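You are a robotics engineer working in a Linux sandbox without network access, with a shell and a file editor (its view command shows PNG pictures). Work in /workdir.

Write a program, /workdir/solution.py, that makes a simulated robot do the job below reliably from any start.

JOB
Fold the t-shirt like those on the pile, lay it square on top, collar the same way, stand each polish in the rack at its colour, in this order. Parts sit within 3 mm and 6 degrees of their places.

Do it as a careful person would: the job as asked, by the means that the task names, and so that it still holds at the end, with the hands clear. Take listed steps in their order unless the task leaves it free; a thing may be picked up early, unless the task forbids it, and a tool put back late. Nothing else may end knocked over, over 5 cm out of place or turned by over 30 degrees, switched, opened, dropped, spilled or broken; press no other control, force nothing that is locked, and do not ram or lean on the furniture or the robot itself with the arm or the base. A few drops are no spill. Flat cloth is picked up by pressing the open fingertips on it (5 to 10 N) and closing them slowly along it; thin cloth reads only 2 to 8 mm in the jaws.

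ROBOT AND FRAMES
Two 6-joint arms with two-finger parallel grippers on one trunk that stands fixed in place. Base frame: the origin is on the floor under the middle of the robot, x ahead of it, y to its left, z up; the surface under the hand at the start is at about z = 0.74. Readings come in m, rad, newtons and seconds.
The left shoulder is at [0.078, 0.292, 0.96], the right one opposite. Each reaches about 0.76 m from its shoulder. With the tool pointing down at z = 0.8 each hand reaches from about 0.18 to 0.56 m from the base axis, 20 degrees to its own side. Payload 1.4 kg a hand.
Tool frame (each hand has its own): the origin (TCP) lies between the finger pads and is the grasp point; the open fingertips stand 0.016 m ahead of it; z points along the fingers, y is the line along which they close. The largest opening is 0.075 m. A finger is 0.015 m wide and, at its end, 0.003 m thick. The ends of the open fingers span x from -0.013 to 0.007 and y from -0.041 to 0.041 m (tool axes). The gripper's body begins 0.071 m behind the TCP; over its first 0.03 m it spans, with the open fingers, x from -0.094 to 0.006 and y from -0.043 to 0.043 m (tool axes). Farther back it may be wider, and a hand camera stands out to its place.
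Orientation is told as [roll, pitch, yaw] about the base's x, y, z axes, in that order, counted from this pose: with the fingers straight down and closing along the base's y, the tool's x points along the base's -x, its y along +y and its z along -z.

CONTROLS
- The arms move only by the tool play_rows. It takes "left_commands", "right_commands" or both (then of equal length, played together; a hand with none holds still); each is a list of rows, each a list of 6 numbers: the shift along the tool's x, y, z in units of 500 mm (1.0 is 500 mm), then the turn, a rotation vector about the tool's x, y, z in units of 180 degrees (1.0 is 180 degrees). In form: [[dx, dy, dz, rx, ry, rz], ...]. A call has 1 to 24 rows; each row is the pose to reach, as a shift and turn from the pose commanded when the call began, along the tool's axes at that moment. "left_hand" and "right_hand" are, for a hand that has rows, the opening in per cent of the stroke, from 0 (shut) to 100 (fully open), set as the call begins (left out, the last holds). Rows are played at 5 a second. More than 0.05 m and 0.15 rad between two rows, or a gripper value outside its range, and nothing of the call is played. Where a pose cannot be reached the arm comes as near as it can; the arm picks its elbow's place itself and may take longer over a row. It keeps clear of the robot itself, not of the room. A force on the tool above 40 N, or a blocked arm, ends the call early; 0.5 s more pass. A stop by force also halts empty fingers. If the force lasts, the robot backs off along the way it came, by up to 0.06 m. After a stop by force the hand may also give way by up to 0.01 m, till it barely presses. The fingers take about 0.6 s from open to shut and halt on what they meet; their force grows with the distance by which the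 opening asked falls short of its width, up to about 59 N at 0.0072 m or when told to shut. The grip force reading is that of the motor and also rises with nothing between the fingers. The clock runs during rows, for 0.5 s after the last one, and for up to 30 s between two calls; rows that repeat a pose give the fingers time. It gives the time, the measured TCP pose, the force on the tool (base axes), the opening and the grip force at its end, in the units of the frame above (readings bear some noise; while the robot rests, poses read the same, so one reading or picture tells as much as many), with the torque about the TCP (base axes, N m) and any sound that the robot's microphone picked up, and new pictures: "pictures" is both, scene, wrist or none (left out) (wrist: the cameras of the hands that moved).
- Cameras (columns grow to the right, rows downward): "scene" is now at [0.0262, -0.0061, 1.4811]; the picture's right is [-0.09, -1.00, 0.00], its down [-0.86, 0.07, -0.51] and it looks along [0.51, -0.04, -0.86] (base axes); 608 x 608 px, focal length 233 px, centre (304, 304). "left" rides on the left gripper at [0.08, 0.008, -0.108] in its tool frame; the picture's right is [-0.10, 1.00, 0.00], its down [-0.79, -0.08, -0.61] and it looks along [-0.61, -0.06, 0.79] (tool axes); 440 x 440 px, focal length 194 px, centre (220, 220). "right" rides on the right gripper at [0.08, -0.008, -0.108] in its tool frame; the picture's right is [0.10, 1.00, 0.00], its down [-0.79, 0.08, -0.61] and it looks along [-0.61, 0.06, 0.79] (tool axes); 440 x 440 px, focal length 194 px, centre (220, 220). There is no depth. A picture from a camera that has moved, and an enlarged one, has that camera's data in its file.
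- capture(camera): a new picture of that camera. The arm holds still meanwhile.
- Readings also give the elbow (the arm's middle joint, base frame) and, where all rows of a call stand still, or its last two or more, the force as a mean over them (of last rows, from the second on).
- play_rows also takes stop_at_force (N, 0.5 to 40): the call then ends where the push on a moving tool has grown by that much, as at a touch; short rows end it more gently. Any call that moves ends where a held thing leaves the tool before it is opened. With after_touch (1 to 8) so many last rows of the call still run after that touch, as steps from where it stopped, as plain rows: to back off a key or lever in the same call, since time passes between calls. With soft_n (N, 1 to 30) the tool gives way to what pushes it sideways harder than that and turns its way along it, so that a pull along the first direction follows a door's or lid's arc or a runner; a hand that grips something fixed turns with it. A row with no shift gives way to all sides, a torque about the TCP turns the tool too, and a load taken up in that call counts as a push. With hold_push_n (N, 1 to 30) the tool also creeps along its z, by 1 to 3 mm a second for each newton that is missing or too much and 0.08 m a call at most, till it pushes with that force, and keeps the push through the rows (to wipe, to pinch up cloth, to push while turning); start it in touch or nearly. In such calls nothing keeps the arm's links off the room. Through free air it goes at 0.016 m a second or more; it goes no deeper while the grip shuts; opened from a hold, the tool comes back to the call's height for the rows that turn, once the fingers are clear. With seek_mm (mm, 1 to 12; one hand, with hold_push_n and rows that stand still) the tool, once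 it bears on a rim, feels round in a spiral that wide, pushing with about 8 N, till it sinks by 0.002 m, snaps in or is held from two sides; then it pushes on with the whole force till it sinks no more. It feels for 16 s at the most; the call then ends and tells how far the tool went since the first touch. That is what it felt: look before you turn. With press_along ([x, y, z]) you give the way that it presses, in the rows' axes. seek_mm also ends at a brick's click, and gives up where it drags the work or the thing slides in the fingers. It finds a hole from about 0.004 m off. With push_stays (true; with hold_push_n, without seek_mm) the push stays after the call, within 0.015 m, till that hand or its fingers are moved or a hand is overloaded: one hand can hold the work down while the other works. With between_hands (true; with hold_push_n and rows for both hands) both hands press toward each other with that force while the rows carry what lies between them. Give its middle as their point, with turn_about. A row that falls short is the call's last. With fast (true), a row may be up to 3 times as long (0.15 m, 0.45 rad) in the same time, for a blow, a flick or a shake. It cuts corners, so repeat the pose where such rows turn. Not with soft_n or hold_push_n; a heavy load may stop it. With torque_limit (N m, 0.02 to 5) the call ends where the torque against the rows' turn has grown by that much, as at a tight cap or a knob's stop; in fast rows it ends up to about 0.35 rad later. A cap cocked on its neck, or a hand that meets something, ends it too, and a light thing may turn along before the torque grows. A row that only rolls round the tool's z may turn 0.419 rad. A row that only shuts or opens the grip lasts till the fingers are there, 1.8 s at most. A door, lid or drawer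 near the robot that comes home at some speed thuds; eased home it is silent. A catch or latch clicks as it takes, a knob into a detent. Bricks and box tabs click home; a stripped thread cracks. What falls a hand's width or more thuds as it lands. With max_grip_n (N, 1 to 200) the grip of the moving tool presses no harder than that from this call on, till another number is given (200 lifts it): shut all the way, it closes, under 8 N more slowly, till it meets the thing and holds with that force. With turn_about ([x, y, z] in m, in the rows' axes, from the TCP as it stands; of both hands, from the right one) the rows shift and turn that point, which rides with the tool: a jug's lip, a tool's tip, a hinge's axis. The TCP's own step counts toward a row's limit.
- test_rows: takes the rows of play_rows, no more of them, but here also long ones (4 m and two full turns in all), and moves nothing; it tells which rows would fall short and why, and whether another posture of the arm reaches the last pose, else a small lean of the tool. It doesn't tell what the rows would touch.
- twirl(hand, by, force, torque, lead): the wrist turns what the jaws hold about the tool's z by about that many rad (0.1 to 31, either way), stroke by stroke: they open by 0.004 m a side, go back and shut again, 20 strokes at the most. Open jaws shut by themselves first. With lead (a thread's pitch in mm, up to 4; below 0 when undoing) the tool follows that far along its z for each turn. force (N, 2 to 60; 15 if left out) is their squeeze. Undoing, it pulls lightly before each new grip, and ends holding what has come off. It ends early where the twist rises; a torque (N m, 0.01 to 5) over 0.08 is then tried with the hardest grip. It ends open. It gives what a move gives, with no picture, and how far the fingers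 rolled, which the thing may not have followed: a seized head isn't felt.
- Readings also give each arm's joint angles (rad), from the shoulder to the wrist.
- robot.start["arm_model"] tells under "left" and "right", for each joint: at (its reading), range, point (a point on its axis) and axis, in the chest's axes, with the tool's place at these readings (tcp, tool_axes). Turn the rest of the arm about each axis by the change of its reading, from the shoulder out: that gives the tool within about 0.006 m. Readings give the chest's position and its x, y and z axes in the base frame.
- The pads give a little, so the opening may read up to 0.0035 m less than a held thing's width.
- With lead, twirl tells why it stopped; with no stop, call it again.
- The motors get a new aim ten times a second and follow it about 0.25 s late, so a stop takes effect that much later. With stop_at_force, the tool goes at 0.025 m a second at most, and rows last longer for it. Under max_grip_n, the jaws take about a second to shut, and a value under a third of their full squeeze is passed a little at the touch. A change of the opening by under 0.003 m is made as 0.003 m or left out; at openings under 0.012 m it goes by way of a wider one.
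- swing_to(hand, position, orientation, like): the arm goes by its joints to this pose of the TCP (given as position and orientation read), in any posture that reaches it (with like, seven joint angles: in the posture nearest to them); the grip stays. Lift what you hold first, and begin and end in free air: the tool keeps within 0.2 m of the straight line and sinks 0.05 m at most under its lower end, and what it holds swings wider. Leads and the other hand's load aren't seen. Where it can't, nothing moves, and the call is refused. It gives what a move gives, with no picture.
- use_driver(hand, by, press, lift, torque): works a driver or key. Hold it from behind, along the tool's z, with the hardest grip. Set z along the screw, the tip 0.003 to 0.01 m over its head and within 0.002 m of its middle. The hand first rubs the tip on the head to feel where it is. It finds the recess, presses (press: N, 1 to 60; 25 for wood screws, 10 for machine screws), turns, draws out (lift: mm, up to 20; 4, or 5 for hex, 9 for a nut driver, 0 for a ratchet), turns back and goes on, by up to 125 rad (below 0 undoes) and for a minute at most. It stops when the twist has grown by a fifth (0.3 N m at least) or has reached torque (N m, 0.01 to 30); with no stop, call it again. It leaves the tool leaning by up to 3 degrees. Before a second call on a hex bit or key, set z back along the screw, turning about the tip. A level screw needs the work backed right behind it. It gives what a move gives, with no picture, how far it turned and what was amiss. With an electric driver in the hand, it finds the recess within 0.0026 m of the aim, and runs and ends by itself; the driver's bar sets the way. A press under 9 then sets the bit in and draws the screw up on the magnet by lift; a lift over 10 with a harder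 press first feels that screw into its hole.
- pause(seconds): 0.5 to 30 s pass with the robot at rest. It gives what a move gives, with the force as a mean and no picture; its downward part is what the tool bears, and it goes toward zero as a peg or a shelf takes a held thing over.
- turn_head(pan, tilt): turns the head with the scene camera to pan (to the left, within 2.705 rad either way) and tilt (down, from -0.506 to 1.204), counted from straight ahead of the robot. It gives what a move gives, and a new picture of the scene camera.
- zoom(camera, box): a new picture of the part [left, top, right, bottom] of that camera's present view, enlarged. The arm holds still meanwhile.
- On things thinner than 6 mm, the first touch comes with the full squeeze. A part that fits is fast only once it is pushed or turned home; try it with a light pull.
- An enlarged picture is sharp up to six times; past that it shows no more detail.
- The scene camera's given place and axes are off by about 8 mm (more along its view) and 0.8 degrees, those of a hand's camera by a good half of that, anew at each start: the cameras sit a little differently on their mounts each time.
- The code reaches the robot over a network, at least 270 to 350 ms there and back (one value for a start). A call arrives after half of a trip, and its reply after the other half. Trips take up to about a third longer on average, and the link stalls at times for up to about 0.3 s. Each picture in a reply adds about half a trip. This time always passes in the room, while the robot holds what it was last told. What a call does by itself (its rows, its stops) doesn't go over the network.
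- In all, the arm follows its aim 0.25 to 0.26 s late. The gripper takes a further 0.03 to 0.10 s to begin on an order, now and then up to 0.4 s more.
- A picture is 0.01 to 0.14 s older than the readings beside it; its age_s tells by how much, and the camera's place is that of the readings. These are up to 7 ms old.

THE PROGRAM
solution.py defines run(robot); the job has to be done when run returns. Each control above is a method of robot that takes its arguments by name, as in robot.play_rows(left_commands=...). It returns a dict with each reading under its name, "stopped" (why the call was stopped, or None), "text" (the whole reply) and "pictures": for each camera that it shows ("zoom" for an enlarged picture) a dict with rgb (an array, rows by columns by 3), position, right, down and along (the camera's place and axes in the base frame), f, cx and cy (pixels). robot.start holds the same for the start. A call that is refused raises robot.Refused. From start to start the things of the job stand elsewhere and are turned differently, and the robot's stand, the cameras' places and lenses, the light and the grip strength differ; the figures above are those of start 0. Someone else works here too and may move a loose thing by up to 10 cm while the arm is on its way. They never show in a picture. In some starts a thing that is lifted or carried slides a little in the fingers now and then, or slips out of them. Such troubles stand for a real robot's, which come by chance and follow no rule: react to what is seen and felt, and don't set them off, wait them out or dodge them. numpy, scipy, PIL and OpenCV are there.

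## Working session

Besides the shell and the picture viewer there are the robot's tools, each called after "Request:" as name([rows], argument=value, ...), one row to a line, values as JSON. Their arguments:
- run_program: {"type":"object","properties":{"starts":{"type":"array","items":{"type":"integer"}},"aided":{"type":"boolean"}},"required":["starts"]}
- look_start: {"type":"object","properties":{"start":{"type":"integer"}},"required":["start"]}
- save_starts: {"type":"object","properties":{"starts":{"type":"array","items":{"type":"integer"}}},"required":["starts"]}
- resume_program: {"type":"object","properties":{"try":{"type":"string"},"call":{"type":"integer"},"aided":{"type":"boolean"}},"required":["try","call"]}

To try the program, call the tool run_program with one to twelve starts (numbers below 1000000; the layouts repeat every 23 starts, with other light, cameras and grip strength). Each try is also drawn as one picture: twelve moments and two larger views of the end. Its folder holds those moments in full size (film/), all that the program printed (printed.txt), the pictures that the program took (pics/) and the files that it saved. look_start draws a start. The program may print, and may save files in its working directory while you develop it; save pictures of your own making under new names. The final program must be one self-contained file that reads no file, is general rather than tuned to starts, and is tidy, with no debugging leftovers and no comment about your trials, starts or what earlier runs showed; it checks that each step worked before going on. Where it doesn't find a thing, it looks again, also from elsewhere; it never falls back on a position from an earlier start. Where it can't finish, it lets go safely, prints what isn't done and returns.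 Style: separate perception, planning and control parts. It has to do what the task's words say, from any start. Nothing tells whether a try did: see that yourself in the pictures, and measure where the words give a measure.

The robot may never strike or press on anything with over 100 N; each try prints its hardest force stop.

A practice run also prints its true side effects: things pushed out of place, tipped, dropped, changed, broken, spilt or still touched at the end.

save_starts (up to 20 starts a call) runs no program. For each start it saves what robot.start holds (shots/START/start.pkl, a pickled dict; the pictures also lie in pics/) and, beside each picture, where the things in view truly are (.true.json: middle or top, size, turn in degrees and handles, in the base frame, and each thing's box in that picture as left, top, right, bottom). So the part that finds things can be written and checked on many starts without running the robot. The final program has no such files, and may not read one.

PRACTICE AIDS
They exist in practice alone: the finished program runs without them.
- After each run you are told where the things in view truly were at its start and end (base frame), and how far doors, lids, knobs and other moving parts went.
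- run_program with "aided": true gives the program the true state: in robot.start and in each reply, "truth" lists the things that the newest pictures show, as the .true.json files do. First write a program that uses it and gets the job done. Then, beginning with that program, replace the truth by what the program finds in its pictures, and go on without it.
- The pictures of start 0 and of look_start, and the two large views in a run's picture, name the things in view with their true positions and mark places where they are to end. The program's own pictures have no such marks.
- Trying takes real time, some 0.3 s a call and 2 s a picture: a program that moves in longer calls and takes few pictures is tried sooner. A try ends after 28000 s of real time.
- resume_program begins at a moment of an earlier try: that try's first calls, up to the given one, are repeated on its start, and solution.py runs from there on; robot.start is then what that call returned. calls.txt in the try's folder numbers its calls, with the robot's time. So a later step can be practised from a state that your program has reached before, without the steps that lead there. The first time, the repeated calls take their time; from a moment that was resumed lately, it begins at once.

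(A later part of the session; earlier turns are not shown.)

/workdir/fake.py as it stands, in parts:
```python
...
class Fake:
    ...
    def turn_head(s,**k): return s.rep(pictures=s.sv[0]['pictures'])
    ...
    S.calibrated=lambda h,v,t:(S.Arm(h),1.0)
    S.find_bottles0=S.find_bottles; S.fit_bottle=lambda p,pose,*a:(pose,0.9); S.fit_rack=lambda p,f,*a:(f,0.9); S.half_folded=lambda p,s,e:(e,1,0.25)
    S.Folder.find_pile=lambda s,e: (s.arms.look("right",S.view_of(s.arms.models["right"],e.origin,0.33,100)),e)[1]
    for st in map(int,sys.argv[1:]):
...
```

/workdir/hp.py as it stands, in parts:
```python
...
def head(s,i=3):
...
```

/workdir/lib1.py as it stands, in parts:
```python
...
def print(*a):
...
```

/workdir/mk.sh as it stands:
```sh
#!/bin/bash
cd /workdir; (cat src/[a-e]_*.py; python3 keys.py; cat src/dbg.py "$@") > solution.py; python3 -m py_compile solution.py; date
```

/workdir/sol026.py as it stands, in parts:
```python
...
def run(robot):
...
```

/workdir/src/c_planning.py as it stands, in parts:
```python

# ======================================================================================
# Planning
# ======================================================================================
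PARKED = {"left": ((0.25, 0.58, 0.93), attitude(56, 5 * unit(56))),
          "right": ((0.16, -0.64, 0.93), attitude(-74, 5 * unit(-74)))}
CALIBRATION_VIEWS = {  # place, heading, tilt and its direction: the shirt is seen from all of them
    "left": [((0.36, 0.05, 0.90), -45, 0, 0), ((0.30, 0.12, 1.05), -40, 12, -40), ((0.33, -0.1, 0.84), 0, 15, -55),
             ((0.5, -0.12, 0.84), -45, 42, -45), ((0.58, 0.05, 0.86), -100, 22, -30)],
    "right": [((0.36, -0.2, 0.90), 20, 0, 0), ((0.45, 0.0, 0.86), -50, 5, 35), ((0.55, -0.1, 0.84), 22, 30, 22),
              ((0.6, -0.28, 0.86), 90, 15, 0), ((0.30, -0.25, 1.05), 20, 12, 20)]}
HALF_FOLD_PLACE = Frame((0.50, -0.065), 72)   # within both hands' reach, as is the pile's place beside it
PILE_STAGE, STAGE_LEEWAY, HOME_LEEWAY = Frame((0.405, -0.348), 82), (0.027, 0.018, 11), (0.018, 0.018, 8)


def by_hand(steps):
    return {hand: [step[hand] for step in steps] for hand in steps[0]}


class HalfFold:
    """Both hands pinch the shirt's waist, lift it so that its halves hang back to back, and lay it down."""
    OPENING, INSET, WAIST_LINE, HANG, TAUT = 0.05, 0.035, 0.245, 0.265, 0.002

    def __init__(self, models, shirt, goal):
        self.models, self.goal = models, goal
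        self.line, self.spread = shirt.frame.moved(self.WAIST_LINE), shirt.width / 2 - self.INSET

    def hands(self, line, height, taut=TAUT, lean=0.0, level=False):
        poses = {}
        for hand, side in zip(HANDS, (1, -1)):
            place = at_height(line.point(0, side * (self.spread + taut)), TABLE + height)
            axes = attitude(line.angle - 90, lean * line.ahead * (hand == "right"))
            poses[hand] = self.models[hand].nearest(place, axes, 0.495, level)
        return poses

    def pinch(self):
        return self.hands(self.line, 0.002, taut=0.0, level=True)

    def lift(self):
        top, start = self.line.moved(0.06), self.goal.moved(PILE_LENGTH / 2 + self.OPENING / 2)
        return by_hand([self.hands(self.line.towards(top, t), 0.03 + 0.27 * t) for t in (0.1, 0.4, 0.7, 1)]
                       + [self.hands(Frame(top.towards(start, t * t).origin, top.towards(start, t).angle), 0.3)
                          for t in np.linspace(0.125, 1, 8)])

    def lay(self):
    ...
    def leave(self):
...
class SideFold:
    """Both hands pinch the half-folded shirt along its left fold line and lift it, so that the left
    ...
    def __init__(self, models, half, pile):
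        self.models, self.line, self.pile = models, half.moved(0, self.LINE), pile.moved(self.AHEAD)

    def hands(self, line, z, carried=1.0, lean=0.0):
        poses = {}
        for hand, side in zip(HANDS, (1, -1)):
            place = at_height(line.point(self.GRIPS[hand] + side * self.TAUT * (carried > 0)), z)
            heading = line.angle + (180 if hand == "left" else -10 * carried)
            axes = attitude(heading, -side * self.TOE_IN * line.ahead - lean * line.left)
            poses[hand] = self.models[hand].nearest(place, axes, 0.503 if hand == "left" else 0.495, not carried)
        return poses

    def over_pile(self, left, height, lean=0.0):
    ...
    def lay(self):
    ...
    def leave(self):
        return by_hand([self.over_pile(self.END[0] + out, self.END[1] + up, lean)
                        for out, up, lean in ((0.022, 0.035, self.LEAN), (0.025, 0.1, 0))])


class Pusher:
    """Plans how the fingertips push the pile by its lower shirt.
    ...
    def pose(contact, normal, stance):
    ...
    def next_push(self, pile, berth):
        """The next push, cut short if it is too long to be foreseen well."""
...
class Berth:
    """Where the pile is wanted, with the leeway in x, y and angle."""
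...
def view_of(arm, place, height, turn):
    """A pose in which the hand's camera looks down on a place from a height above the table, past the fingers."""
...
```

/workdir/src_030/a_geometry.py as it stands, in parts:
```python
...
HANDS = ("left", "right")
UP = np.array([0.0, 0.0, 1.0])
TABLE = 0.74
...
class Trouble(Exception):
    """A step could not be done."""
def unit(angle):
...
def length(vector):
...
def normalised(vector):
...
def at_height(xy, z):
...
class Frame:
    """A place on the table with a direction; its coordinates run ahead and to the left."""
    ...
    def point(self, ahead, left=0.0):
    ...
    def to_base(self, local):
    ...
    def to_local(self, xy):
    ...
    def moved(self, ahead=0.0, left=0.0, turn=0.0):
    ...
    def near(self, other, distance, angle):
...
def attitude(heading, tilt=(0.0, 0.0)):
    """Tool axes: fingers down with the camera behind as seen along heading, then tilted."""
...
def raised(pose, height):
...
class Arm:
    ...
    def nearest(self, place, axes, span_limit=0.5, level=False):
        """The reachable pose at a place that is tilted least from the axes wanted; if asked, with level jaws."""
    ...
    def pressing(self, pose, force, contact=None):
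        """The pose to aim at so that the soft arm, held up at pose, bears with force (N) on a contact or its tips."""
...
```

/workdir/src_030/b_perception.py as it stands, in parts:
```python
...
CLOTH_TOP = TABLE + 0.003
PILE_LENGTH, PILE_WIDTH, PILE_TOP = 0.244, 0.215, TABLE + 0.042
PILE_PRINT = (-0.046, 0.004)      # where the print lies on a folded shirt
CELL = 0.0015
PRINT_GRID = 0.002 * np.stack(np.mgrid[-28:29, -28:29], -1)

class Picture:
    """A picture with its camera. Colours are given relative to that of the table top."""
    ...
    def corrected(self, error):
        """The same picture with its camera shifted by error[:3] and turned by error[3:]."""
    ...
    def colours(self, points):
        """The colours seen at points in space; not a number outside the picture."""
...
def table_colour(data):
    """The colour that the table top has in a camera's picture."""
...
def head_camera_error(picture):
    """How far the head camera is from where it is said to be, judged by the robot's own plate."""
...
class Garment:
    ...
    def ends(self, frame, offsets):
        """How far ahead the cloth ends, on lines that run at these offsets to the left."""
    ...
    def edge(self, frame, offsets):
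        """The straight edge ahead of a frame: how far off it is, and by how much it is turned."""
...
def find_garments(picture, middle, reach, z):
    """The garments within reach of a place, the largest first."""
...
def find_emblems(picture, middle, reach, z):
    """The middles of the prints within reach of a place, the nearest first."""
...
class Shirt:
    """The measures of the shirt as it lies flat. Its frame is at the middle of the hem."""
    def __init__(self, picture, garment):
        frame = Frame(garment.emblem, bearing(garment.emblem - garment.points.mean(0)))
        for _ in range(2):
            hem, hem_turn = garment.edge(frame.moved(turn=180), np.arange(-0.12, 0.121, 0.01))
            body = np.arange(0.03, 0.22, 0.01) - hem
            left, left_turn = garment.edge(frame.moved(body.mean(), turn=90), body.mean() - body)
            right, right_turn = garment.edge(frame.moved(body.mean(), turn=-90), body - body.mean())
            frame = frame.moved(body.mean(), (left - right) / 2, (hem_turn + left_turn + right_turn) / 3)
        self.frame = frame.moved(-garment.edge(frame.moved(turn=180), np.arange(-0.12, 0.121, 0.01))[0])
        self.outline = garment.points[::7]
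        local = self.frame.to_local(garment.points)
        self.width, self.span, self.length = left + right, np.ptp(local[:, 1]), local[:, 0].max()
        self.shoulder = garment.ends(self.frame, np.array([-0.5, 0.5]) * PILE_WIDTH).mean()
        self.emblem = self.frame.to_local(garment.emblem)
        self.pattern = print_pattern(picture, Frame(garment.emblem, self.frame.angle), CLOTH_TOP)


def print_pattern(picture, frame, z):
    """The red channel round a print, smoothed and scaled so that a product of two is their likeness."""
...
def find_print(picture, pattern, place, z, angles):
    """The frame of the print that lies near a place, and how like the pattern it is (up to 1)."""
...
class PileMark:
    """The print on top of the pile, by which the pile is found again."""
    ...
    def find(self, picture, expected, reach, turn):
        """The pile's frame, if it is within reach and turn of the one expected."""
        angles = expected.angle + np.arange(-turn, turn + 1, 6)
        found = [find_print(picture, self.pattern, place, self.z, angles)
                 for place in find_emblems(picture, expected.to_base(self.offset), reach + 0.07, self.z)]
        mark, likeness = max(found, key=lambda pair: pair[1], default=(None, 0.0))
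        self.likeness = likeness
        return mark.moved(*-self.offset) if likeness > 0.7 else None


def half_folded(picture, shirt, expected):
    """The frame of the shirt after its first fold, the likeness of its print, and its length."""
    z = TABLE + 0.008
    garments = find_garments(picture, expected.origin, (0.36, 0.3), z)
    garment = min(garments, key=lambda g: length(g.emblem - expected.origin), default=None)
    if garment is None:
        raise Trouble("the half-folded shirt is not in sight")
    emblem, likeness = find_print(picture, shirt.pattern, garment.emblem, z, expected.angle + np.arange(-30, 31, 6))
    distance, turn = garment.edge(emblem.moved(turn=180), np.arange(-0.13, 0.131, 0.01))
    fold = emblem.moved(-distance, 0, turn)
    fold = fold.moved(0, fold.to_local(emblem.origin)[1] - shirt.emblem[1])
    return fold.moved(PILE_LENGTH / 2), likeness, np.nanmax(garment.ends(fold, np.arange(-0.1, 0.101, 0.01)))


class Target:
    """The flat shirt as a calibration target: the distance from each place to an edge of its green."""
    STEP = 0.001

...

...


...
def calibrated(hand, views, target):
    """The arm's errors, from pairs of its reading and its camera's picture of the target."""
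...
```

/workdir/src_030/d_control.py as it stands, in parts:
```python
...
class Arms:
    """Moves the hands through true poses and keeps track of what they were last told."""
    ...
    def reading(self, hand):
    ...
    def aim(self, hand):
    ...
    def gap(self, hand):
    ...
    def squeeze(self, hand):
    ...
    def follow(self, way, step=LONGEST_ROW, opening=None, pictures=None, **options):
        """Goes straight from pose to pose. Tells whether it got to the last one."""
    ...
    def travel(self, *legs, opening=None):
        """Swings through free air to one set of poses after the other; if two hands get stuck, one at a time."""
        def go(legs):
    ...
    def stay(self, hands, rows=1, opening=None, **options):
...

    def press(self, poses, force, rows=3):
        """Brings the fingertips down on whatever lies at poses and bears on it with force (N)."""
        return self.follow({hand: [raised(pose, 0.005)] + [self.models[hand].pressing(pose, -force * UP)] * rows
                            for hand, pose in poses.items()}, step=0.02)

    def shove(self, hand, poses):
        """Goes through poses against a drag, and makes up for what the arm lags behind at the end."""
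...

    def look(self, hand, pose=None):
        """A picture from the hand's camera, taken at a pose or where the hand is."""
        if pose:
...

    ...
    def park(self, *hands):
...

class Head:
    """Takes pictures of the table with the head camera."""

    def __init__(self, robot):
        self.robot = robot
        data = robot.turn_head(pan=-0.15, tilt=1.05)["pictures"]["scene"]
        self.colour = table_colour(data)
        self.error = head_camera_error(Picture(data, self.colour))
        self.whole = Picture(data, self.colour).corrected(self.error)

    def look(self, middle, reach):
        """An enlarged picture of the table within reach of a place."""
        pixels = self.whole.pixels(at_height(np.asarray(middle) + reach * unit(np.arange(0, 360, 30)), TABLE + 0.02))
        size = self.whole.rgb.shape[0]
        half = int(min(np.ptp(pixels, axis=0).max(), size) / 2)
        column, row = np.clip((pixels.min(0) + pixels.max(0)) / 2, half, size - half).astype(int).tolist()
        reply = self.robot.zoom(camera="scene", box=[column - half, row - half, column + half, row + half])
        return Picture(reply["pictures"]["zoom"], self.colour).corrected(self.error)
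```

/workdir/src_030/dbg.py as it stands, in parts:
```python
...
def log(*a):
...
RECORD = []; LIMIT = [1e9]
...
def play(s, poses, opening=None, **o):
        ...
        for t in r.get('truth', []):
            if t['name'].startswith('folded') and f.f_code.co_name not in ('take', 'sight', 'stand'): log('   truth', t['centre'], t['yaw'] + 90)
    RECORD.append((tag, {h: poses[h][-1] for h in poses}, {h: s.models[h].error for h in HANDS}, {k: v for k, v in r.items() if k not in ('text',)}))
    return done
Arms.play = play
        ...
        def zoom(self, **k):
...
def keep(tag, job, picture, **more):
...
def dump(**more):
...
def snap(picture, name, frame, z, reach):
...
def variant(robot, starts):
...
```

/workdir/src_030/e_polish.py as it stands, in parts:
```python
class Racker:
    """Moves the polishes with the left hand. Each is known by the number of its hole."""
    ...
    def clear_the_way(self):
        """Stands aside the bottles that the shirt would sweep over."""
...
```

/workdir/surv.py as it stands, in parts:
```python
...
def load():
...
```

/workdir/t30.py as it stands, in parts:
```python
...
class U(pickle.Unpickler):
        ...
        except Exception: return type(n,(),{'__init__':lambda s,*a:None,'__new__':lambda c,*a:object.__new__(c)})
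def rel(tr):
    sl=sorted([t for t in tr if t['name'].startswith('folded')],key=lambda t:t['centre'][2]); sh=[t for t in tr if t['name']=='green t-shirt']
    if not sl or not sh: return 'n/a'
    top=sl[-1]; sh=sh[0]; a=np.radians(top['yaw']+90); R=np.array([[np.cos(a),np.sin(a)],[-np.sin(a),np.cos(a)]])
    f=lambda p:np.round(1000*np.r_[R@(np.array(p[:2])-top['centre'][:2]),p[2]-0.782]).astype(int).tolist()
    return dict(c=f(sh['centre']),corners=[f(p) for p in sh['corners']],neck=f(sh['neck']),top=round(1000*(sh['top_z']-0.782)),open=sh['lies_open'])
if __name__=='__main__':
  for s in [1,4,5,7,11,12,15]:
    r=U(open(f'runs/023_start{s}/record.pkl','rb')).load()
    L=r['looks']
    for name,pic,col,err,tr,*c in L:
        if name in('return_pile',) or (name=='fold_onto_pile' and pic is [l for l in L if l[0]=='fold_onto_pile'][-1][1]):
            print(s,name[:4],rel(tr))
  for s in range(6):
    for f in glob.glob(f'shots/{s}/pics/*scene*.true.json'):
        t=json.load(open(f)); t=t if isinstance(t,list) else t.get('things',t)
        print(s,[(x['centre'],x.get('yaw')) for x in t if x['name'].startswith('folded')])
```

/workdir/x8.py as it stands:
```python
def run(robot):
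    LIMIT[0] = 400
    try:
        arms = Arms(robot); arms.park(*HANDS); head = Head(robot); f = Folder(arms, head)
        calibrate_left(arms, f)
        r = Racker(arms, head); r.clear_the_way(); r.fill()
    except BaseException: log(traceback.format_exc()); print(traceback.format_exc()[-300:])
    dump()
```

```bash
cd /workdir && python3 - <<'EOF'
import re
p='src/d_control.py'; s=open(p).read()
a=s.index("    def shove("); b=s.index("    def look(self, hand")
s=s[:a]+'''    def shove(self, hand, poses, lift):
        """Pushes through poses a few at a time, and varies the lift of its aim so that the fingertips keep their
        height. Gives the last pose that it got to: it stops where they catch on the table or climb on the load."""
        for last in [*range(0, len(poses) - 1, 3), len(poses) - 1]:
            part = poses[max(0, (last - 1) // 3 * 3 + 1):last + 1]
            if not self.follow({hand: [raised(pose, lift) for pose in part]}, 0.017):
                return max(0, last - 2)
            short = poses[last][0] - self.pose(hand)[0]
            log('SHORT', (1000 * short).round(1), round(1000 * lift, 1))  #DBG
            if short[2] < -0.009:
                return last
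            lift = np.clip(lift + 0.6 * short[2], -0.008, 0.008)
        onward = normalised((poses[-1][0] - poses[-2][0]) * (1, 1, 0))
        if short @ onward > 0.004:
            self.follow({hand: [raised((poses[-1][0] + min(short @ onward, 0.015) * onward, poses[-1][1]), lift)]})
        return last

    def rise(self, hands, height):
        """Takes hands straight up to a height over the table."""
        self.travel({hand: self.models[hand].nearest(at_height(self.aim(hand)[0][:2], TABLE + height), self.aim(hand)[1], 0.49)
                     for hand in hands})

'''+s[b:]
a=s.index("class Head:")
s=s[:a]+'''class Head:
    """Takes pictures of the table with the head camera."""
    DIRECTIONS = ((-0.15, 1.05), (0.2, 0.95), (-0.5, 0.95))

    def __init__(self, robot):
        self.robot = robot
        self.turn(*self.DIRECTIONS[0])

    def turn(self, pan, tilt):
        data = self.robot.turn_head(pan=pan, tilt=tilt)["pictures"]["scene"]
        self.colour = table_colour(data)
        self.error = head_camera_error(Picture(data, self.colour))
        self.whole = Picture(data, self.colour).corrected(self.error)

    def look(self, middle, reach):
        """An enlarged picture of the table within reach of a place."""
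        pixels = self.whole.pixels(at_height(np.asarray(middle) + reach * unit(np.arange(0, 360, 30)), TABLE + 0.02))
        size = self.whole.rgb.shape[0]
        half = int(min(np.ptp(pixels, axis=0).max(), size) / 2)
        column, row = np.clip((pixels.min(0) + pixels.max(0)) / 2, half, size - half).astype(int).tolist()
        reply = self.robot.zoom(camera="scene", box=[column - half, row - half, column + half, row + half])
        return Picture(reply["pictures"]["zoom"], self.colour).corrected(self.error)

    def looks(self, middle, reach):
        """Pictures of a place with the head turned this way and that, for as long as they are asked for."""
        yield self.look(middle, reach)
        for direction in self.DIRECTIONS[::-1]:
            self.turn(*direction)
            yield self.look(middle, reach + 0.04)
'''
open(p,'w').write(s)

p='src/b_perception.py'; s=open(p).read()
s=s.replace("        self.likeness = likeness\n","        self.likeness = likeness  #DBG\n")
a=s.index("def half_folded("); b=s.index("class Target:")
s=s[:a]+'''class HalfFolded:
    """The shirt after its first fold. Its frame is at what will be the middle of the folded shirt."""
    TOP = TABLE + 0.008

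    def __init__(self, picture, garment, shirt):
        emblem, self.likeness = find_print(picture, shirt.pattern, garment.emblem, self.TOP, np.arange(0, 360, 6))
        distance, turn = garment.edge(emblem.moved(turn=180), np.arange(-0.13, 0.131, 0.01))
        fold = emblem.moved(-distance, 0, turn)
        fold = fold.moved(0, fold.to_local(emblem.origin)[1] - shirt.emblem[1])
        self.frame, self.points = fold.moved(PILE_LENGTH / 2), garment.points
        self.length = np.nanmax(garment.ends(fold, np.arange(-0.1, 0.101, 0.01)))


def has_moved(picture, points):
    """Whether the bare table shows at many of the points that were under cloth."""
    red, green, blue = np.nan_to_num(picture.colours(at_height(points, CLOTH_TOP))).T
    log('BARE', np.mean((red > 0.5) & (abs(red - green) < 0.1 * red) & (abs(red - blue) < 0.15 * red)))  #DBG
    return np.mean((red > 0.5) & (abs(red - green) < 0.1 * red) & (abs(red - blue) < 0.15 * red)) > 0.025


'''+s[b:]
s=s.replace("        self.outline = garment.points[::7]\n","        self.points = garment.points\n")
s=s.replace("PILE_PRINT = (-0.046, 0.004)      # where the print lies on a folded shirt\n","PILE_PRINT = (-0.046, 0.004)      # where the print lies on a folded shirt\nLAID_TOP = PILE_TOP + 0.022       # of the pile with the new shirt on it\n")
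open(p,'w').write(s)

p='src/c_planning.py'; s=open(p).read()
s=s.replace("half.moved(0, self.LINE), pile.moved(self.AHEAD)\n","half.moved(0, self.LINE), pile.moved(self.AHEAD)\n        self.grips = dict(self.GRIPS)\n")
s=s.replace("line.point(self.GRIPS[hand] +","line.point(self.grips[hand] +")
s=s.replace('''    def pinch(self):
        return self.hands(self.line, TABLE + 0.004, carried=0.0)
''','''    def pinch(self):
        return self.hands(self.line, TABLE + 0.004, carried=0.0)

    def vary(self, hands):
        """Moves these hands' grips on to cloth that still lies flat."""
        for hand in hands:
            self.grips[hand] = self.GRIPS[hand] * (0.75 if self.grips[hand] == self.GRIPS[hand] else 1)
''')
s=s.replace('''        return self.hands(self.line, 0.002, taut=0.0, level=True)
''','''        return self.hands(self.line, 0.002, taut=0.0, level=True)

    def vary(self, hands):
        """The grips stay where they are, as the fold depends on them."""
''')
open(p,'w').write(s)

open('src/e_job.py','w').write('''

# ======================================================================================
# The job
# ======================================================================================
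class Folder:
    """Folds the shirt onto the pile."""
    PRESS, LAYER = 7, 0.0016
    IN_TURN, PAT = False, False  #DBG

    def __init__(self, arms, head):
        self.arms, self.head = arms, head
        self.shirt = self.half = self.mark = self.pile = self.home = None
        self.loaded = False

    def find_shirt(self):
        """Measures the flat shirt, and gives the picture that shows it."""
        middle = (0.5, -0.14)
        for picture in self.head.looks(middle, 0.42):
            for garment in find_garments(picture, middle, (0.36, 0.4), CLOTH_TOP)[:1]:
                self.shirt = Shirt(picture, garment)
                log('SHIRT', self.shirt.frame, self.shirt.width, self.shirt.length, self.shirt.span)  #DBG
                if abs(self.shirt.length - 2 * PILE_LENGTH) < 0.06:
                    return picture
        raise Trouble("no flat shirt is in sight")

    def calibrate_arm(self, hand, target):
        """Learns an arm's errors by looking at the flat shirt with its camera. Tells whether its views agree."""
        shots = []
        for place, heading, tilt, towards in CALIBRATION_VIEWS[hand]:
            self.arms.travel({hand: self.arms.models[hand].nearest(place, attitude(heading, tilt * unit(towards)))})
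            self.arms.stay([hand], pictures="wrist")
            shots.append((self.arms.reading(hand), self.arms.reply["pictures"][hand]))
        self.arms.park(hand)
        colour = table_colour(shots[0][1])
        model, agreement = calibrated(hand, [(reading, Picture(data, colour)) for reading, data in shots], target)
        log('CAL', hand, agreement, np.degrees(model.error[:6]).round(1), (1000 * model.error[6:]).round())  #DBG
        self.arms.models[hand], self.arms.colours[hand] = model, colour
        return agreement > 0.45

    def calibrate(self):
        picture = self.find_shirt()
        for _ in range(3):
            target, before = Target(picture, self.shirt), self.shirt.frame
            agreed = all([self.calibrate_arm(hand, target) for hand in HANDS])
            picture = self.find_shirt()
            if agreed and self.shirt.frame.near(before, 0.005, 1.5):
                return
        raise Trouble("the hands' cameras do not agree with the head's")

    def hover(self, fold, points):
        """Brings the open fingers to just over the cloth. If that has been moved meanwhile, they leave again."""
        poses = fold.pinch()
        above = {hand: self.arms.models[hand].nearest(*raised(pose, 0.1)) for hand, pose in poses.items()}
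        self.arms.travel(above, {hand: raised(pose, 0.025) for hand, pose in poses.items()}, opening=fold.OPENING)
        if not has_moved(self.head.look(points.mean(0), 0.36), points):
            return True
        self.arms.travel(above)
        self.arms.park(*HANDS)
        return False

    def layers(self, hand):
        """How many layers of cloth a hand has pinched up, judged by its gap as that would be at a full squeeze."""
        return (self.arms.gap(hand) - 0.00003 * (58 - self.arms.squeeze(hand))) / self.LAYER

    def pinch(self, fold, wanted, needed):
        """Pinches the cloth up with both hands; a hand that has fewer layers than wanted tries again."""
        hands = HANDS
        for attempt in range(3):
            poses = {hand: fold.pinch()[hand] for hand in hands}
            if attempt:
                self.arms.stay(hands, 2, opening=0.028)
                self.arms.follow({hand: [raised(self.arms.pose(hand), 0.025)] for hand in hands})
                self.arms.follow({hand: [raised(poses[hand], 0.025)] * 3 for hand in hands}, opening=fold.OPENING)
            self.arms.press(poses, self.PRESS + 2 * attempt)
            log('PRESSED', {h: (1000 * (self.arms.pose(h)[0] - poses[h][0])).round() for h in poses})  #DBG
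            if self.IN_TURN and wanted > 2 and len(hands) == 2:  #DBG
                self.arms.stay(['right'], opening=0.0, max_grip_n=7); self.arms.stay(['right'], opening=0.0, max_grip_n=200)  #DBG
                self.arms.follow({'right': [raised(poses['right'], 0.015)]}, 0.012); hands = ['left']  #DBG
            self.arms.stay(hands, opening=0.0, max_grip_n=7)
            self.arms.stay(hands, opening=0.0, max_grip_n=200)
            self.arms.stay(hands, 2)
            log('LAYERS', {h: round(self.layers(h), 2) for h in HANDS})  #DBG
            hands = [hand for hand in HANDS if self.layers(hand) < wanted]
            if not hands or attempt == 2:
                break
            fold.vary(hands)
        if any(self.layers(hand) < needed for hand in HANDS):
            raise Trouble("the shirt could not be pinched up")

    def lay_down(self, fold, step):
        """Lifts the pinched shirt, lays it down and lets go."""
        lifted = self.arms.follow(fold.lift(), 0.04) and self.arms.stay(HANDS, 3)
        held = all(self.arms.gap(hand) > 0.0008 for hand in HANDS)
        log('HANGS', lifted, {h: round(self.layers(h), 2) for h in HANDS})  #DBG
        if isinstance(fold, SideFold): self.head.look((0.45, -0.4), 0.5)  #DBG
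        self.arms.follow(fold.lay(), step)
        self.arms.stay(HANDS, 2, opening=0.028)
        self.arms.follow(fold.leave(), 0.03)
        if self.PAT and isinstance(fold, SideFold): pat(self, fold)  #DBG
        if not held:
            raise Trouble("the shirt slipped out of the fingers")

    def fold_in_half(self):
        for _ in range(3):
            self.find_shirt()
            fold = HalfFold(self.arms.models, self.shirt, HALF_FOLD_PLACE)
            if self.hover(fold, self.shirt.points):
                break
        else:
            raise Trouble("the shirt does not stay in its place")
        self.pinch(fold, 1.4, 0.6)
        self.lay_down(fold, 0.04)
        self.find_half()

    def find_half(self):
        """Measures the half-folded shirt and checks it."""
        self.arms.park(*HANDS)
        middle = HALF_FOLD_PLACE.origin
        for picture in self.head.looks(middle, 0.36):
            snap(picture, 'a_half', HALF_FOLD_PLACE, 0.748, 0.3)  #DBG
            for garment in find_garments(picture, middle, (0.36, 0.3), HalfFolded.TOP)[:1]:
                self.half = HalfFolded(picture, garment, self.shirt)
                log('HALF', self.half.frame, self.half.likeness, self.half.length)  #DBG
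                if self.half.likeness > 0.6 and abs(self.half.length - PILE_LENGTH) < 0.05:
                    return
        raise Trouble("the shirt does not lie folded in half")

    def search_pile(self):
        """Looks for the pile all over its side of the table."""
        self.arms.park("right")
        middle = Frame((0.45, -0.5), 0)
        for picture in self.head.looks(middle.origin, 0.36):
            pile = self.mark.find(picture, middle, 0.2, 180)
            log('SEARCH', pile, self.mark.likeness)  #DBG
            if pile:
                return pile
        raise Trouble("the pile is not in sight")

    def view_pile(self, place):
        return self.arms.look("right", view_of(self.arms.models["right"], place, 0.33, 100))

    def find_pile(self, expected):
        """Looks down on the pile with the right hand's camera."""
        for _ in range(3):
            picture = self.view_pile(expected.to_base(self.mark.offset))
            pile = self.mark.find(picture, expected, 0.07, 36)
            log('PILE', pile, 'expected', expected, self.mark.likeness)  #DBG
            if pile and length(pile.origin - expected.origin) < 0.05:
                return pile
            expected = pile or self.search_pile()
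        return expected

    def push(self, push):
        """One push at the pile. Gives where that should have left it."""
        model, start, reached = self.arms.models["right"], raised(push.clear[0], push.lift), 0
        self.arms.travel({"right": model.nearest(*raised(start, 0.11))}, {"right": raised(start, 0.018)},
                         opening=push.opening)
        self.arms.follow({"right": [start]}, 0.0065)
        if self.arms.pose("right")[0][2] < start[0][2] + 0.012:
            reached = self.arms.shove("right", push.poses, push.lift)
            RECORD[-1][3]['push'] = push.poses, push.opening, self.pile.row, self.plan  #DBG
            self.arms.follow({"right": [model.nearest(*raised(push.clear[reached], 0.008))]}, 0.018)
        log('REACHED', reached, len(push.poses) - 1)  #DBG
        self.arms.rise(["right"], 0.13)
        return push.outcomes[reached]

    def slide_pile(self, berth):
        """Pushes the pile into a berth. Gives how far off it ends, as a share of the leeway."""
        keep_out = None if self.loaded else self.half.frame.moved(-PILE_LENGTH / 2 - 0.01)
        pusher = Pusher(self.arms.models["right"], self.loaded, self.shirt.frame.origin[0] - 0.03, keep_out)
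        for _ in range(9):
            if berth.miss(self.pile.row) < 1:
                break
            push = pusher.next_push(self.pile, berth)
            log('PLAN', *pusher.last_plan); self.plan = pusher.last_plan  #DBG
            self.pile = self.find_pile(self.push(push))
        return berth.miss(self.pile.row)

    def fetch_pile(self):
        self.mark = PileMark(self.shirt.pattern, PILE_TOP - 0.003, PILE_PRINT)
        self.home = self.pile = self.find_pile(self.search_pile())
        if self.slide_pile(Berth(PILE_STAGE, STAGE_LEEWAY)) > 1.5:
            raise Trouble("the pile did not get to where both hands reach it")

    def fold_onto_pile(self):
        for attempt in range(3):
            if attempt:
                self.pile = self.find_pile(self.pile)
            self.find_half()
            fold = SideFold(self.arms.models, self.half.frame, self.pile)
            if self.hover(fold, self.half.points):
                break
        else:
            raise Trouble("the shirt does not stay in its place")
        self.pinch(fold, 2.5, 1.4)
        self.loaded = True
        self.lay_down(fold, 0.03)
        self.arms.park("left")
        self.inspect()

    def inspect(self):
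        """Learns where the new shirt's print lies on the pile."""
        expected = self.pile.to_base(PILE_PRINT)
        picture = self.view_pile(expected)
        keep('laid', self, picture, pile=self.pile.row, truth=self.arms.reply.get('truth')); snap(picture, 'c_laid', self.pile, 0.795, 0.2)  #DBG
        place = (find_emblems(picture, expected, 0.12, LAID_TOP) + [self.pile.origin])[0]
        self.mark = PileMark(print_pattern(picture, Frame(place, self.pile.angle), LAID_TOP), LAID_TOP, self.pile.to_local(place))

    def return_pile(self):
        miss = self.slide_pile(Berth(self.home, HOME_LEEWAY))
        self.arms.park("right")
        snap(self.head.look(self.pile.origin, 0.23), 'd_end', self.pile, 0.795, 0.2)  #DBG
        if miss > 2:
            raise Trouble("the pile did not get back to its place")
''')
p='src/d_control.py'; s=open(p).read()
s=s.replace("    def press(self, poses, force, rows=3):","    def press(self, poses, force):").replace("-force * UP)] * rows","-force * UP)] * 4")
open(p,'w').write(s)
p='src/dbg.py'; s=open(p).read()
s=s.replace("            if t['name'].startswith('folded') and f.f_code.co_name not in ('take', 'sight', 'stand'): log('   truth', t['centre'], t['yaw'] + 90)\n","            if t['name'].startswith('folded') and f.f_code.co_name not in ('take', 'sight', 'stand'): log('   truth', t['centre'], t['yaw'] + 90)\n        if f.f_code.co_name in ('view_pile', 'pat', 'edges'): log('   rel', rel(r.get('truth', [])))\n")
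s+='''def rel(tr):
    sl = sorted([t for t in tr if t['name'].startswith('folded')], key=lambda t: t['centre'][2]); sh = [t for t in tr if t['name'] == 'green t-shirt']
    if not sl or not sh or sh[0]['centre'][2] < 0.76: return ''
    top = Frame(sl[-1]['centre'], sl[-1]['yaw'] + 90); sh = sh[0]
    f = lambda p: np.round(1000 * np.r_[top.to_local(p), p[2] - 0.782]).astype(int).tolist()
    return dict(c=f(sh['centre']), corners=sorted(f(p) for p in sh['corners']), neck=f(sh['neck']) if 'neck' in sh else None, top=round(1000 * (sh['top_z'] - 0.782)), open=sh['lies_open'])
def pat(f, fold):
    f.arms.stay(['right'], pictures='wrist')
    poses = fold.over_pile(0.075, 0.02)
    f.arms.follow({h: [raised(p, 0.05)] for h, p in poses.items()}, opening=0.04)
    f.arms.follow({h: [p] + [f.arms.models[h].pressing(p, -3 * UP)] * 3 for h, p in poses.items()}, 0.015)
    f.arms.follow({h: [raised(p, 0.09)] for h, p in poses.items()}, 0.025)
def edges(f):
    for i, (a, l) in enumerate(((0.11, 0.1), (-0.125, -0.105))):
        picture = f.view_pile(f.pile.point(a, l)); keep('edge', f, picture, pile=f.pile.row, truth=f.arms.reply.get('truth')); snap(picture, f'e_edge{i}', f.pile, 0.79, 0.2)
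'''
open(p,'w').write(s)
open('x9.py','w').write('''def run(robot):
    V = variant(robot, [0, 9, 14, 11, 8, 17, 5, 4, 1, 7, 10, 21]); LIMIT[0] = 560
    K = [{}, dict(OVERSHOOT=0.01, BULGE=0.02, LEAN=35), dict(END=(0.085, 0.014), LEAN=45, RAMP=0.18), dict(TAUT=0.007, RAMP=0.185, OVERSHOOT=-0.008)][V % 4]
    for k, v in K.items(): setattr(SideFold, k, v)
    Folder.PRESS, Folder.IN_TURN = [(6, False), (9, False), (7, True)][V % 3]; Folder.PAT = V in (1, 2, 4, 7, 8)
    log('V', V, K, Folder.PRESS, Folder.IN_TURN, Folder.PAT)
    try:
        arms = Arms(robot); arms.park(*HANDS); head = Head(robot); f = Folder(arms, head); r = Racker(arms, head)
        f.calibrate(); r.clear_the_way(); f.fold_in_half(); f.fetch_pile(); f.fold_onto_pile(); edges(f); f.return_pile()
    except BaseException: log(traceback.format_exc()); print(traceback.format_exc()[-300:])
    dump()
''')
p='fake.py'; s=open(p).read()
s=s.replace("S.half_folded=lambda p,s,e:(e,1,0.25)","S.Folder.find_half=lambda s:(s.arms.park(*S.HANDS),setattr(s,'half',type('H',(),dict(frame=S.HALF_FOLD_PLACE,points=s.shirt.points))))")
open(p,'w').write(s)
EOF
./mk.sh x9.py && python3 fake.py 0 9 5 2>&1 | tail -30; grep -E 'BARE|SHIRT|REACHED' /tmp/log.txt | head -20
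```

```text
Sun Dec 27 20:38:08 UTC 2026
start 0
  t 0 left 2 (array([0.289, 0.194, 1.007]), array([ 0.41, -0.37,  0.1 ,  1.55,  1.5 ,  0.  ,  0.41]), np.float64(1.132))
ours = cv2.remap(self.rgb, flat, None, cv2.INTER_LINEAR, borderValue=(np.nan,) * 3)
cv2.error: OpenCV(4.12.0) /io/opencv/modules/imgproc/src/imgwarp.cpp:1713: error: (-215:Assertion failed) dst.cols < SHRT_MAX && dst.rows < SHRT_MAX && src.cols < SHRT_MAX && src.rows < SHRT_MAX in function 'remap'


  time 318
start 9
ours = cv2.remap(self.rgb, flat, None, cv2.INTER_LINEAR, borderValue=(np.nan,) * 3)
cv2.error: OpenCV(4.12.0) /io/opencv/modules/imgproc/src/imgwarp.cpp:1713: error: (-215:Assertion failed) dst.cols < SHRT_MAX && dst.rows < SHRT_MAX && src.cols < SHRT_MAX && src.rows < SHRT_MAX in function 'remap'


  time 315
start 5
  t 0 left 1 (array([0.329, 0.287, 1.009]), array([ 0.42, -0.04,  0.16,  1.47,  1.5 , -0.01,  0.05]), np.float64(1.133))
ours = cv2.remap(self.rgb, flat, None, cv2.INTER_LINEAR, borderValue=(np.nan,) * 3)
cv2.error: OpenCV(4.12.0) /io/opencv/modules/imgproc/src/imgwarp.cpp:1713: error: (-215:Assertion failed) dst.cols < SHRT_MAX && dst.rows < SHRT_MAX && src.cols < SHRT_MAX && src.rows < SHRT_MAX in function 'remap'


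  time 349
SHIRT F(0.2150,-0.1402,0.0) 0.3615000135518782 0.49200000115674153 0.5535000001410659
SHIRT F(0.2150,-0.1402,0.0) 0.3615000135518782 0.49200000115674153 0.5535000001410659
SHIRT F(0.2150,-0.1402,0.0) 0.3615000135518782 0.49200000115674153 0.5535000001410659
```

```bash
cd /workdir && sed -i 's/self.points = garment.points$/self.points = garment.points[::11]/; s/self.frame, self.points = fold.moved(PILE_LENGTH \/ 2), garment.points$/self.frame, self.points = fold.moved(PILE_LENGTH \/ 2), garment.points[::11]/' src/b_perception.py && sed -i "s/    S.Folder.find_pile=/    S.has_moved=lambda p,q:False; S.Racker.clear_the_way=lambda s:s.survey()\n    S.Folder.find_pile=/" fake.py && ./mk.sh x9.py && python3 fake.py 0 9 5 2>&1 | tail -30; grep -E 'BARE|SHIRT|REACHED|LAYERS' /tmp/log.txt | head -20; cat > t35.py <<'EOF'
from t30 import U
from solution import *
import solution as S
S.log=print
for s in (1,4,7):
    L=U(open(f'runs/023_start{s}/record.pkl','rb')).load()['looks']
    P=[Picture(l[1],l[2]).corrected(l[3]) for l in L]
    g=find_garments(P[0],(0.5,-0.14),(0.36,0.4),CLOTH_TOP)[0]; pts=g.points[::11]
    for d in (0,0.005,0.01,0.02): has_moved(P[1],pts+[d,0])
EOF
python3 t35.py
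```

```text
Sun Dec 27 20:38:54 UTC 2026
start 0
  t 0 left 2 (array([0.289, 0.194, 1.007]), array([ 0.41, -0.37,  0.1 ,  1.55,  1.5 ,  0.  ,  0.41]), np.float64(1.132))
  time 304
start 9
  t 226.9 left 1 (array([ 0.345, -0.245,  0.852]), array([ 0.51, -1.06,  1.19,  0.48,  0.94, -0.23, -0.62]), np.float64(0.914))
  t 230.7 left 3 (array([ 0.345, -0.245,  0.892]), array([ 0.52, -1.06,  1.24,  0.24,  1.13, -0.23, -0.62]), np.float64(0.954))
  t 232.6 left 4 (array([ 0.42 , -0.17 ,  0.893]), array([ 0.51, -0.89,  1.12,  0.44,  1.08, -0.21, -0.56]), np.float64(0.96))
  time 344
start 5
  t 0 left 1 (array([0.329, 0.287, 1.009]), array([ 0.42, -0.04,  0.16,  1.47,  1.5 , -0.01,  0.05]), np.float64(1.133))
  t 220.0 right 1 (array([ 0.285, -0.424,  0.813]), array([ 0.17, -0.84, -0.11,  2.71,  0.27,  0.7 ,  1.84]), np.float64(0.863))
  time 329
SHIRT F(0.2150,-0.1402,0.0) 0.3615000135518782 0.49200000115674153 0.5535000001410659
SHIRT F(0.2150,-0.1402,0.0) 0.3615000135518782 0.49200000115674153 0.5535000001410659
SHIRT F(0.2150,-0.1402,0.0) 0.3615000135518782 0.49200000115674153 0.5535000001410659
LAYERS {'left': 7.66, 'right': 2.66}
REACHED 10 10
REACHED 6 6
REACHED 6 6
LAYERS {'left': 7.66, 'right': 2.66}
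REACHED 5 5
REACHED 8 8
REACHED 8 8
REACHED 8 8
BARE 0.0
BARE 0.0028226841159866563
BARE 0.017192712342827817
BARE 0.045804464973056194
BARE 0.0
BARE 0.0033466340584373793
BARE 0.016089586819410476
BARE 0.045951859956236324
BARE 0.0
BARE 0.0011594949755217728
BARE 0.01571759855707292
BARE 0.04444730739500129
```

```bash
cd /workdir && python3 - <<'EOF'
p='src/c_planning.py'; s=open(p).read()
s=s.replace('''        return by_hand([self.over_pile(self.END[0] + out, self.END[1] + up, lean)
                        for out, up, lean in ((0.022, 0.035, self.LEAN), (0.025, 0.1, 0))])
''','''        return by_hand([self.hands(self.pile.moved(ahead, self.END[0] + out), PILE_TOP + self.END[1] + up, lean=self.LEAN)
                        for ahead, out, up in ((0, 0.012, 0.018), (0.004, 0.022, 0.036), (0.015, 0.024, 0.07), (0.03, 0.024, 0.11))])
''')
open(p,'w').write(s)
p='src/e_job.py'; s=open(p).read()
s=s.replace('''        self.arms.follow(fold.leave(), 0.03)
''','''        if not self.arms.follow(fold.leave(), 0.03):
            self.arms.rise(HANDS, 0.17)
''')
open(p,'w').write(s)
EOF
./mk.sh x9.py && python3 fake.py 0 9 5 14 11 8 17 2>&1 | tail -30
```

```text
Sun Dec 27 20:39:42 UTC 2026
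start 0
  t 0 left 2 (array([0.289, 0.194, 1.007]), array([ 0.41, -0.37,  0.1 ,  1.55,  1.5 ,  0.  ,  0.41]), np.float64(1.132))
  time 304
start 9
  t 226.7 left 1 (array([ 0.345, -0.245,  0.852]), array([ 0.51, -1.06,  1.19,  0.48,  0.94, -0.23, -0.62]), np.float64(0.914))
  t 231.1 left 3 (array([ 0.345, -0.245,  0.892]), array([ 0.52, -1.06,  1.24,  0.24,  1.13, -0.23, -0.62]), np.float64(0.954))
  t 233.0 left 4 (array([ 0.42 , -0.17 ,  0.893]), array([ 0.51, -0.89,  1.12,  0.44,  1.08, -0.21, -0.56]), np.float64(0.96))
  time 345
start 5
  t 0 left 1 (array([0.329, 0.287, 1.009]), array([ 0.42, -0.04,  0.16,  1.47,  1.5 , -0.01,  0.05]), np.float64(1.133))
  t 220.0 right 2 (array([ 0.277, -0.4  ,  0.886]), array([ 0.17, -0.75, -0.6 ,  2.71,  0.58,  0.65,  1.76]), np.float64(0.938))
  time 329
start 14
  t 203.7 right 2 (array([ 0.287, -0.405,  0.886]), array([ 0.17, -0.78, -0.54,  2.71,  0.52,  0.7 ,  1.85]), np.float64(0.937))
  t 211.5 left 2 (array([ 0.344, -0.248,  0.892]), array([ 0.52, -1.07,  1.24,  0.24,  1.12, -0.21, -0.61]), np.float64(0.954))
  t 213.4 left 4 (array([ 0.419, -0.172,  0.893]), array([ 0.51, -0.9 ,  1.11,  0.47,  1.06, -0.19, -0.56]), np.float64(0.96))
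  time 323
start 11
  t 224.7 right 2 (array([ 0.29 , -0.399,  0.886]), array([ 0.17, -0.75, -0.54,  2.71,  0.51,  0.7 ,  1.81]), np.float64(0.935))
  time 307
start 8
  t 223.5 right 1 (array([ 0.286, -0.409,  0.886]), array([ 0.17, -0.81, -0.53,  2.71,  0.52,  0.72,  1.88]), np.float64(0.935))
  t 226.7 left 1 (array([ 0.344, -0.244,  0.852]), array([ 0.51, -1.07,  1.19,  0.49,  0.94, -0.2 , -0.61]), np.float64(0.916))
  t 231.3 left 3 (array([ 0.344, -0.244,  0.892]), array([ 0.52, -1.07,  1.24,  0.24,  1.14, -0.2 , -0.61]), np.float64(0.956))
  t 233.2 left 4 (array([ 0.418, -0.169,  0.893]), array([ 0.51, -0.9 ,  1.12,  0.45,  1.09, -0.18, -0.56]), np.float64(0.962))
  time 316
start 17
  time 310
```

```bash
cd /workdir && python3 - <<'EOF'
p='src/dbg.py'; s=open(p).read()
a=s.index("def pat("); b=s.index("def edges(")
s=s[:a]+'''def pat(f, fold):
    f.arms.stay(['right'], pictures='wrist')
    poses = fold.over_pile(0.075, 0.02)
    f.arms.follow(by_hand([fold.over_pile(0.075, h) for h in (0.11, 0.07)]), opening=0.04)
    f.arms.follow({h: [p] + [f.arms.models[h].pressing(p, -3 * UP)] * 3 for h, p in poses.items()}, 0.015)
    f.arms.follow(by_hand([fold.over_pile(0.075, h) for h in (0.03, 0.05, 0.08, 0.12)]), 0.025)
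'''+s[b:]
open(p,'w').write(s)
EOF
./mk.sh x9.py && python3 fake.py 9 14 8 2>&1 | tail -30
```

```text
start 9
  time 345
start 14
  t 203.7 right 2 (array([ 0.287, -0.405,  0.886]), array([ 0.17, -0.78, -0.54,  2.71,  0.52,  0.7 ,  1.85]), np.float64(0.937))
  time 324
start 8
  t 223.7 right 2 (array([ 0.287, -0.405,  0.886]), array([ 0.17, -0.79, -0.54,  2.71,  0.52,  0.72,  1.86]), np.float64(0.935))
  time 316
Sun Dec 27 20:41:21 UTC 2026
```

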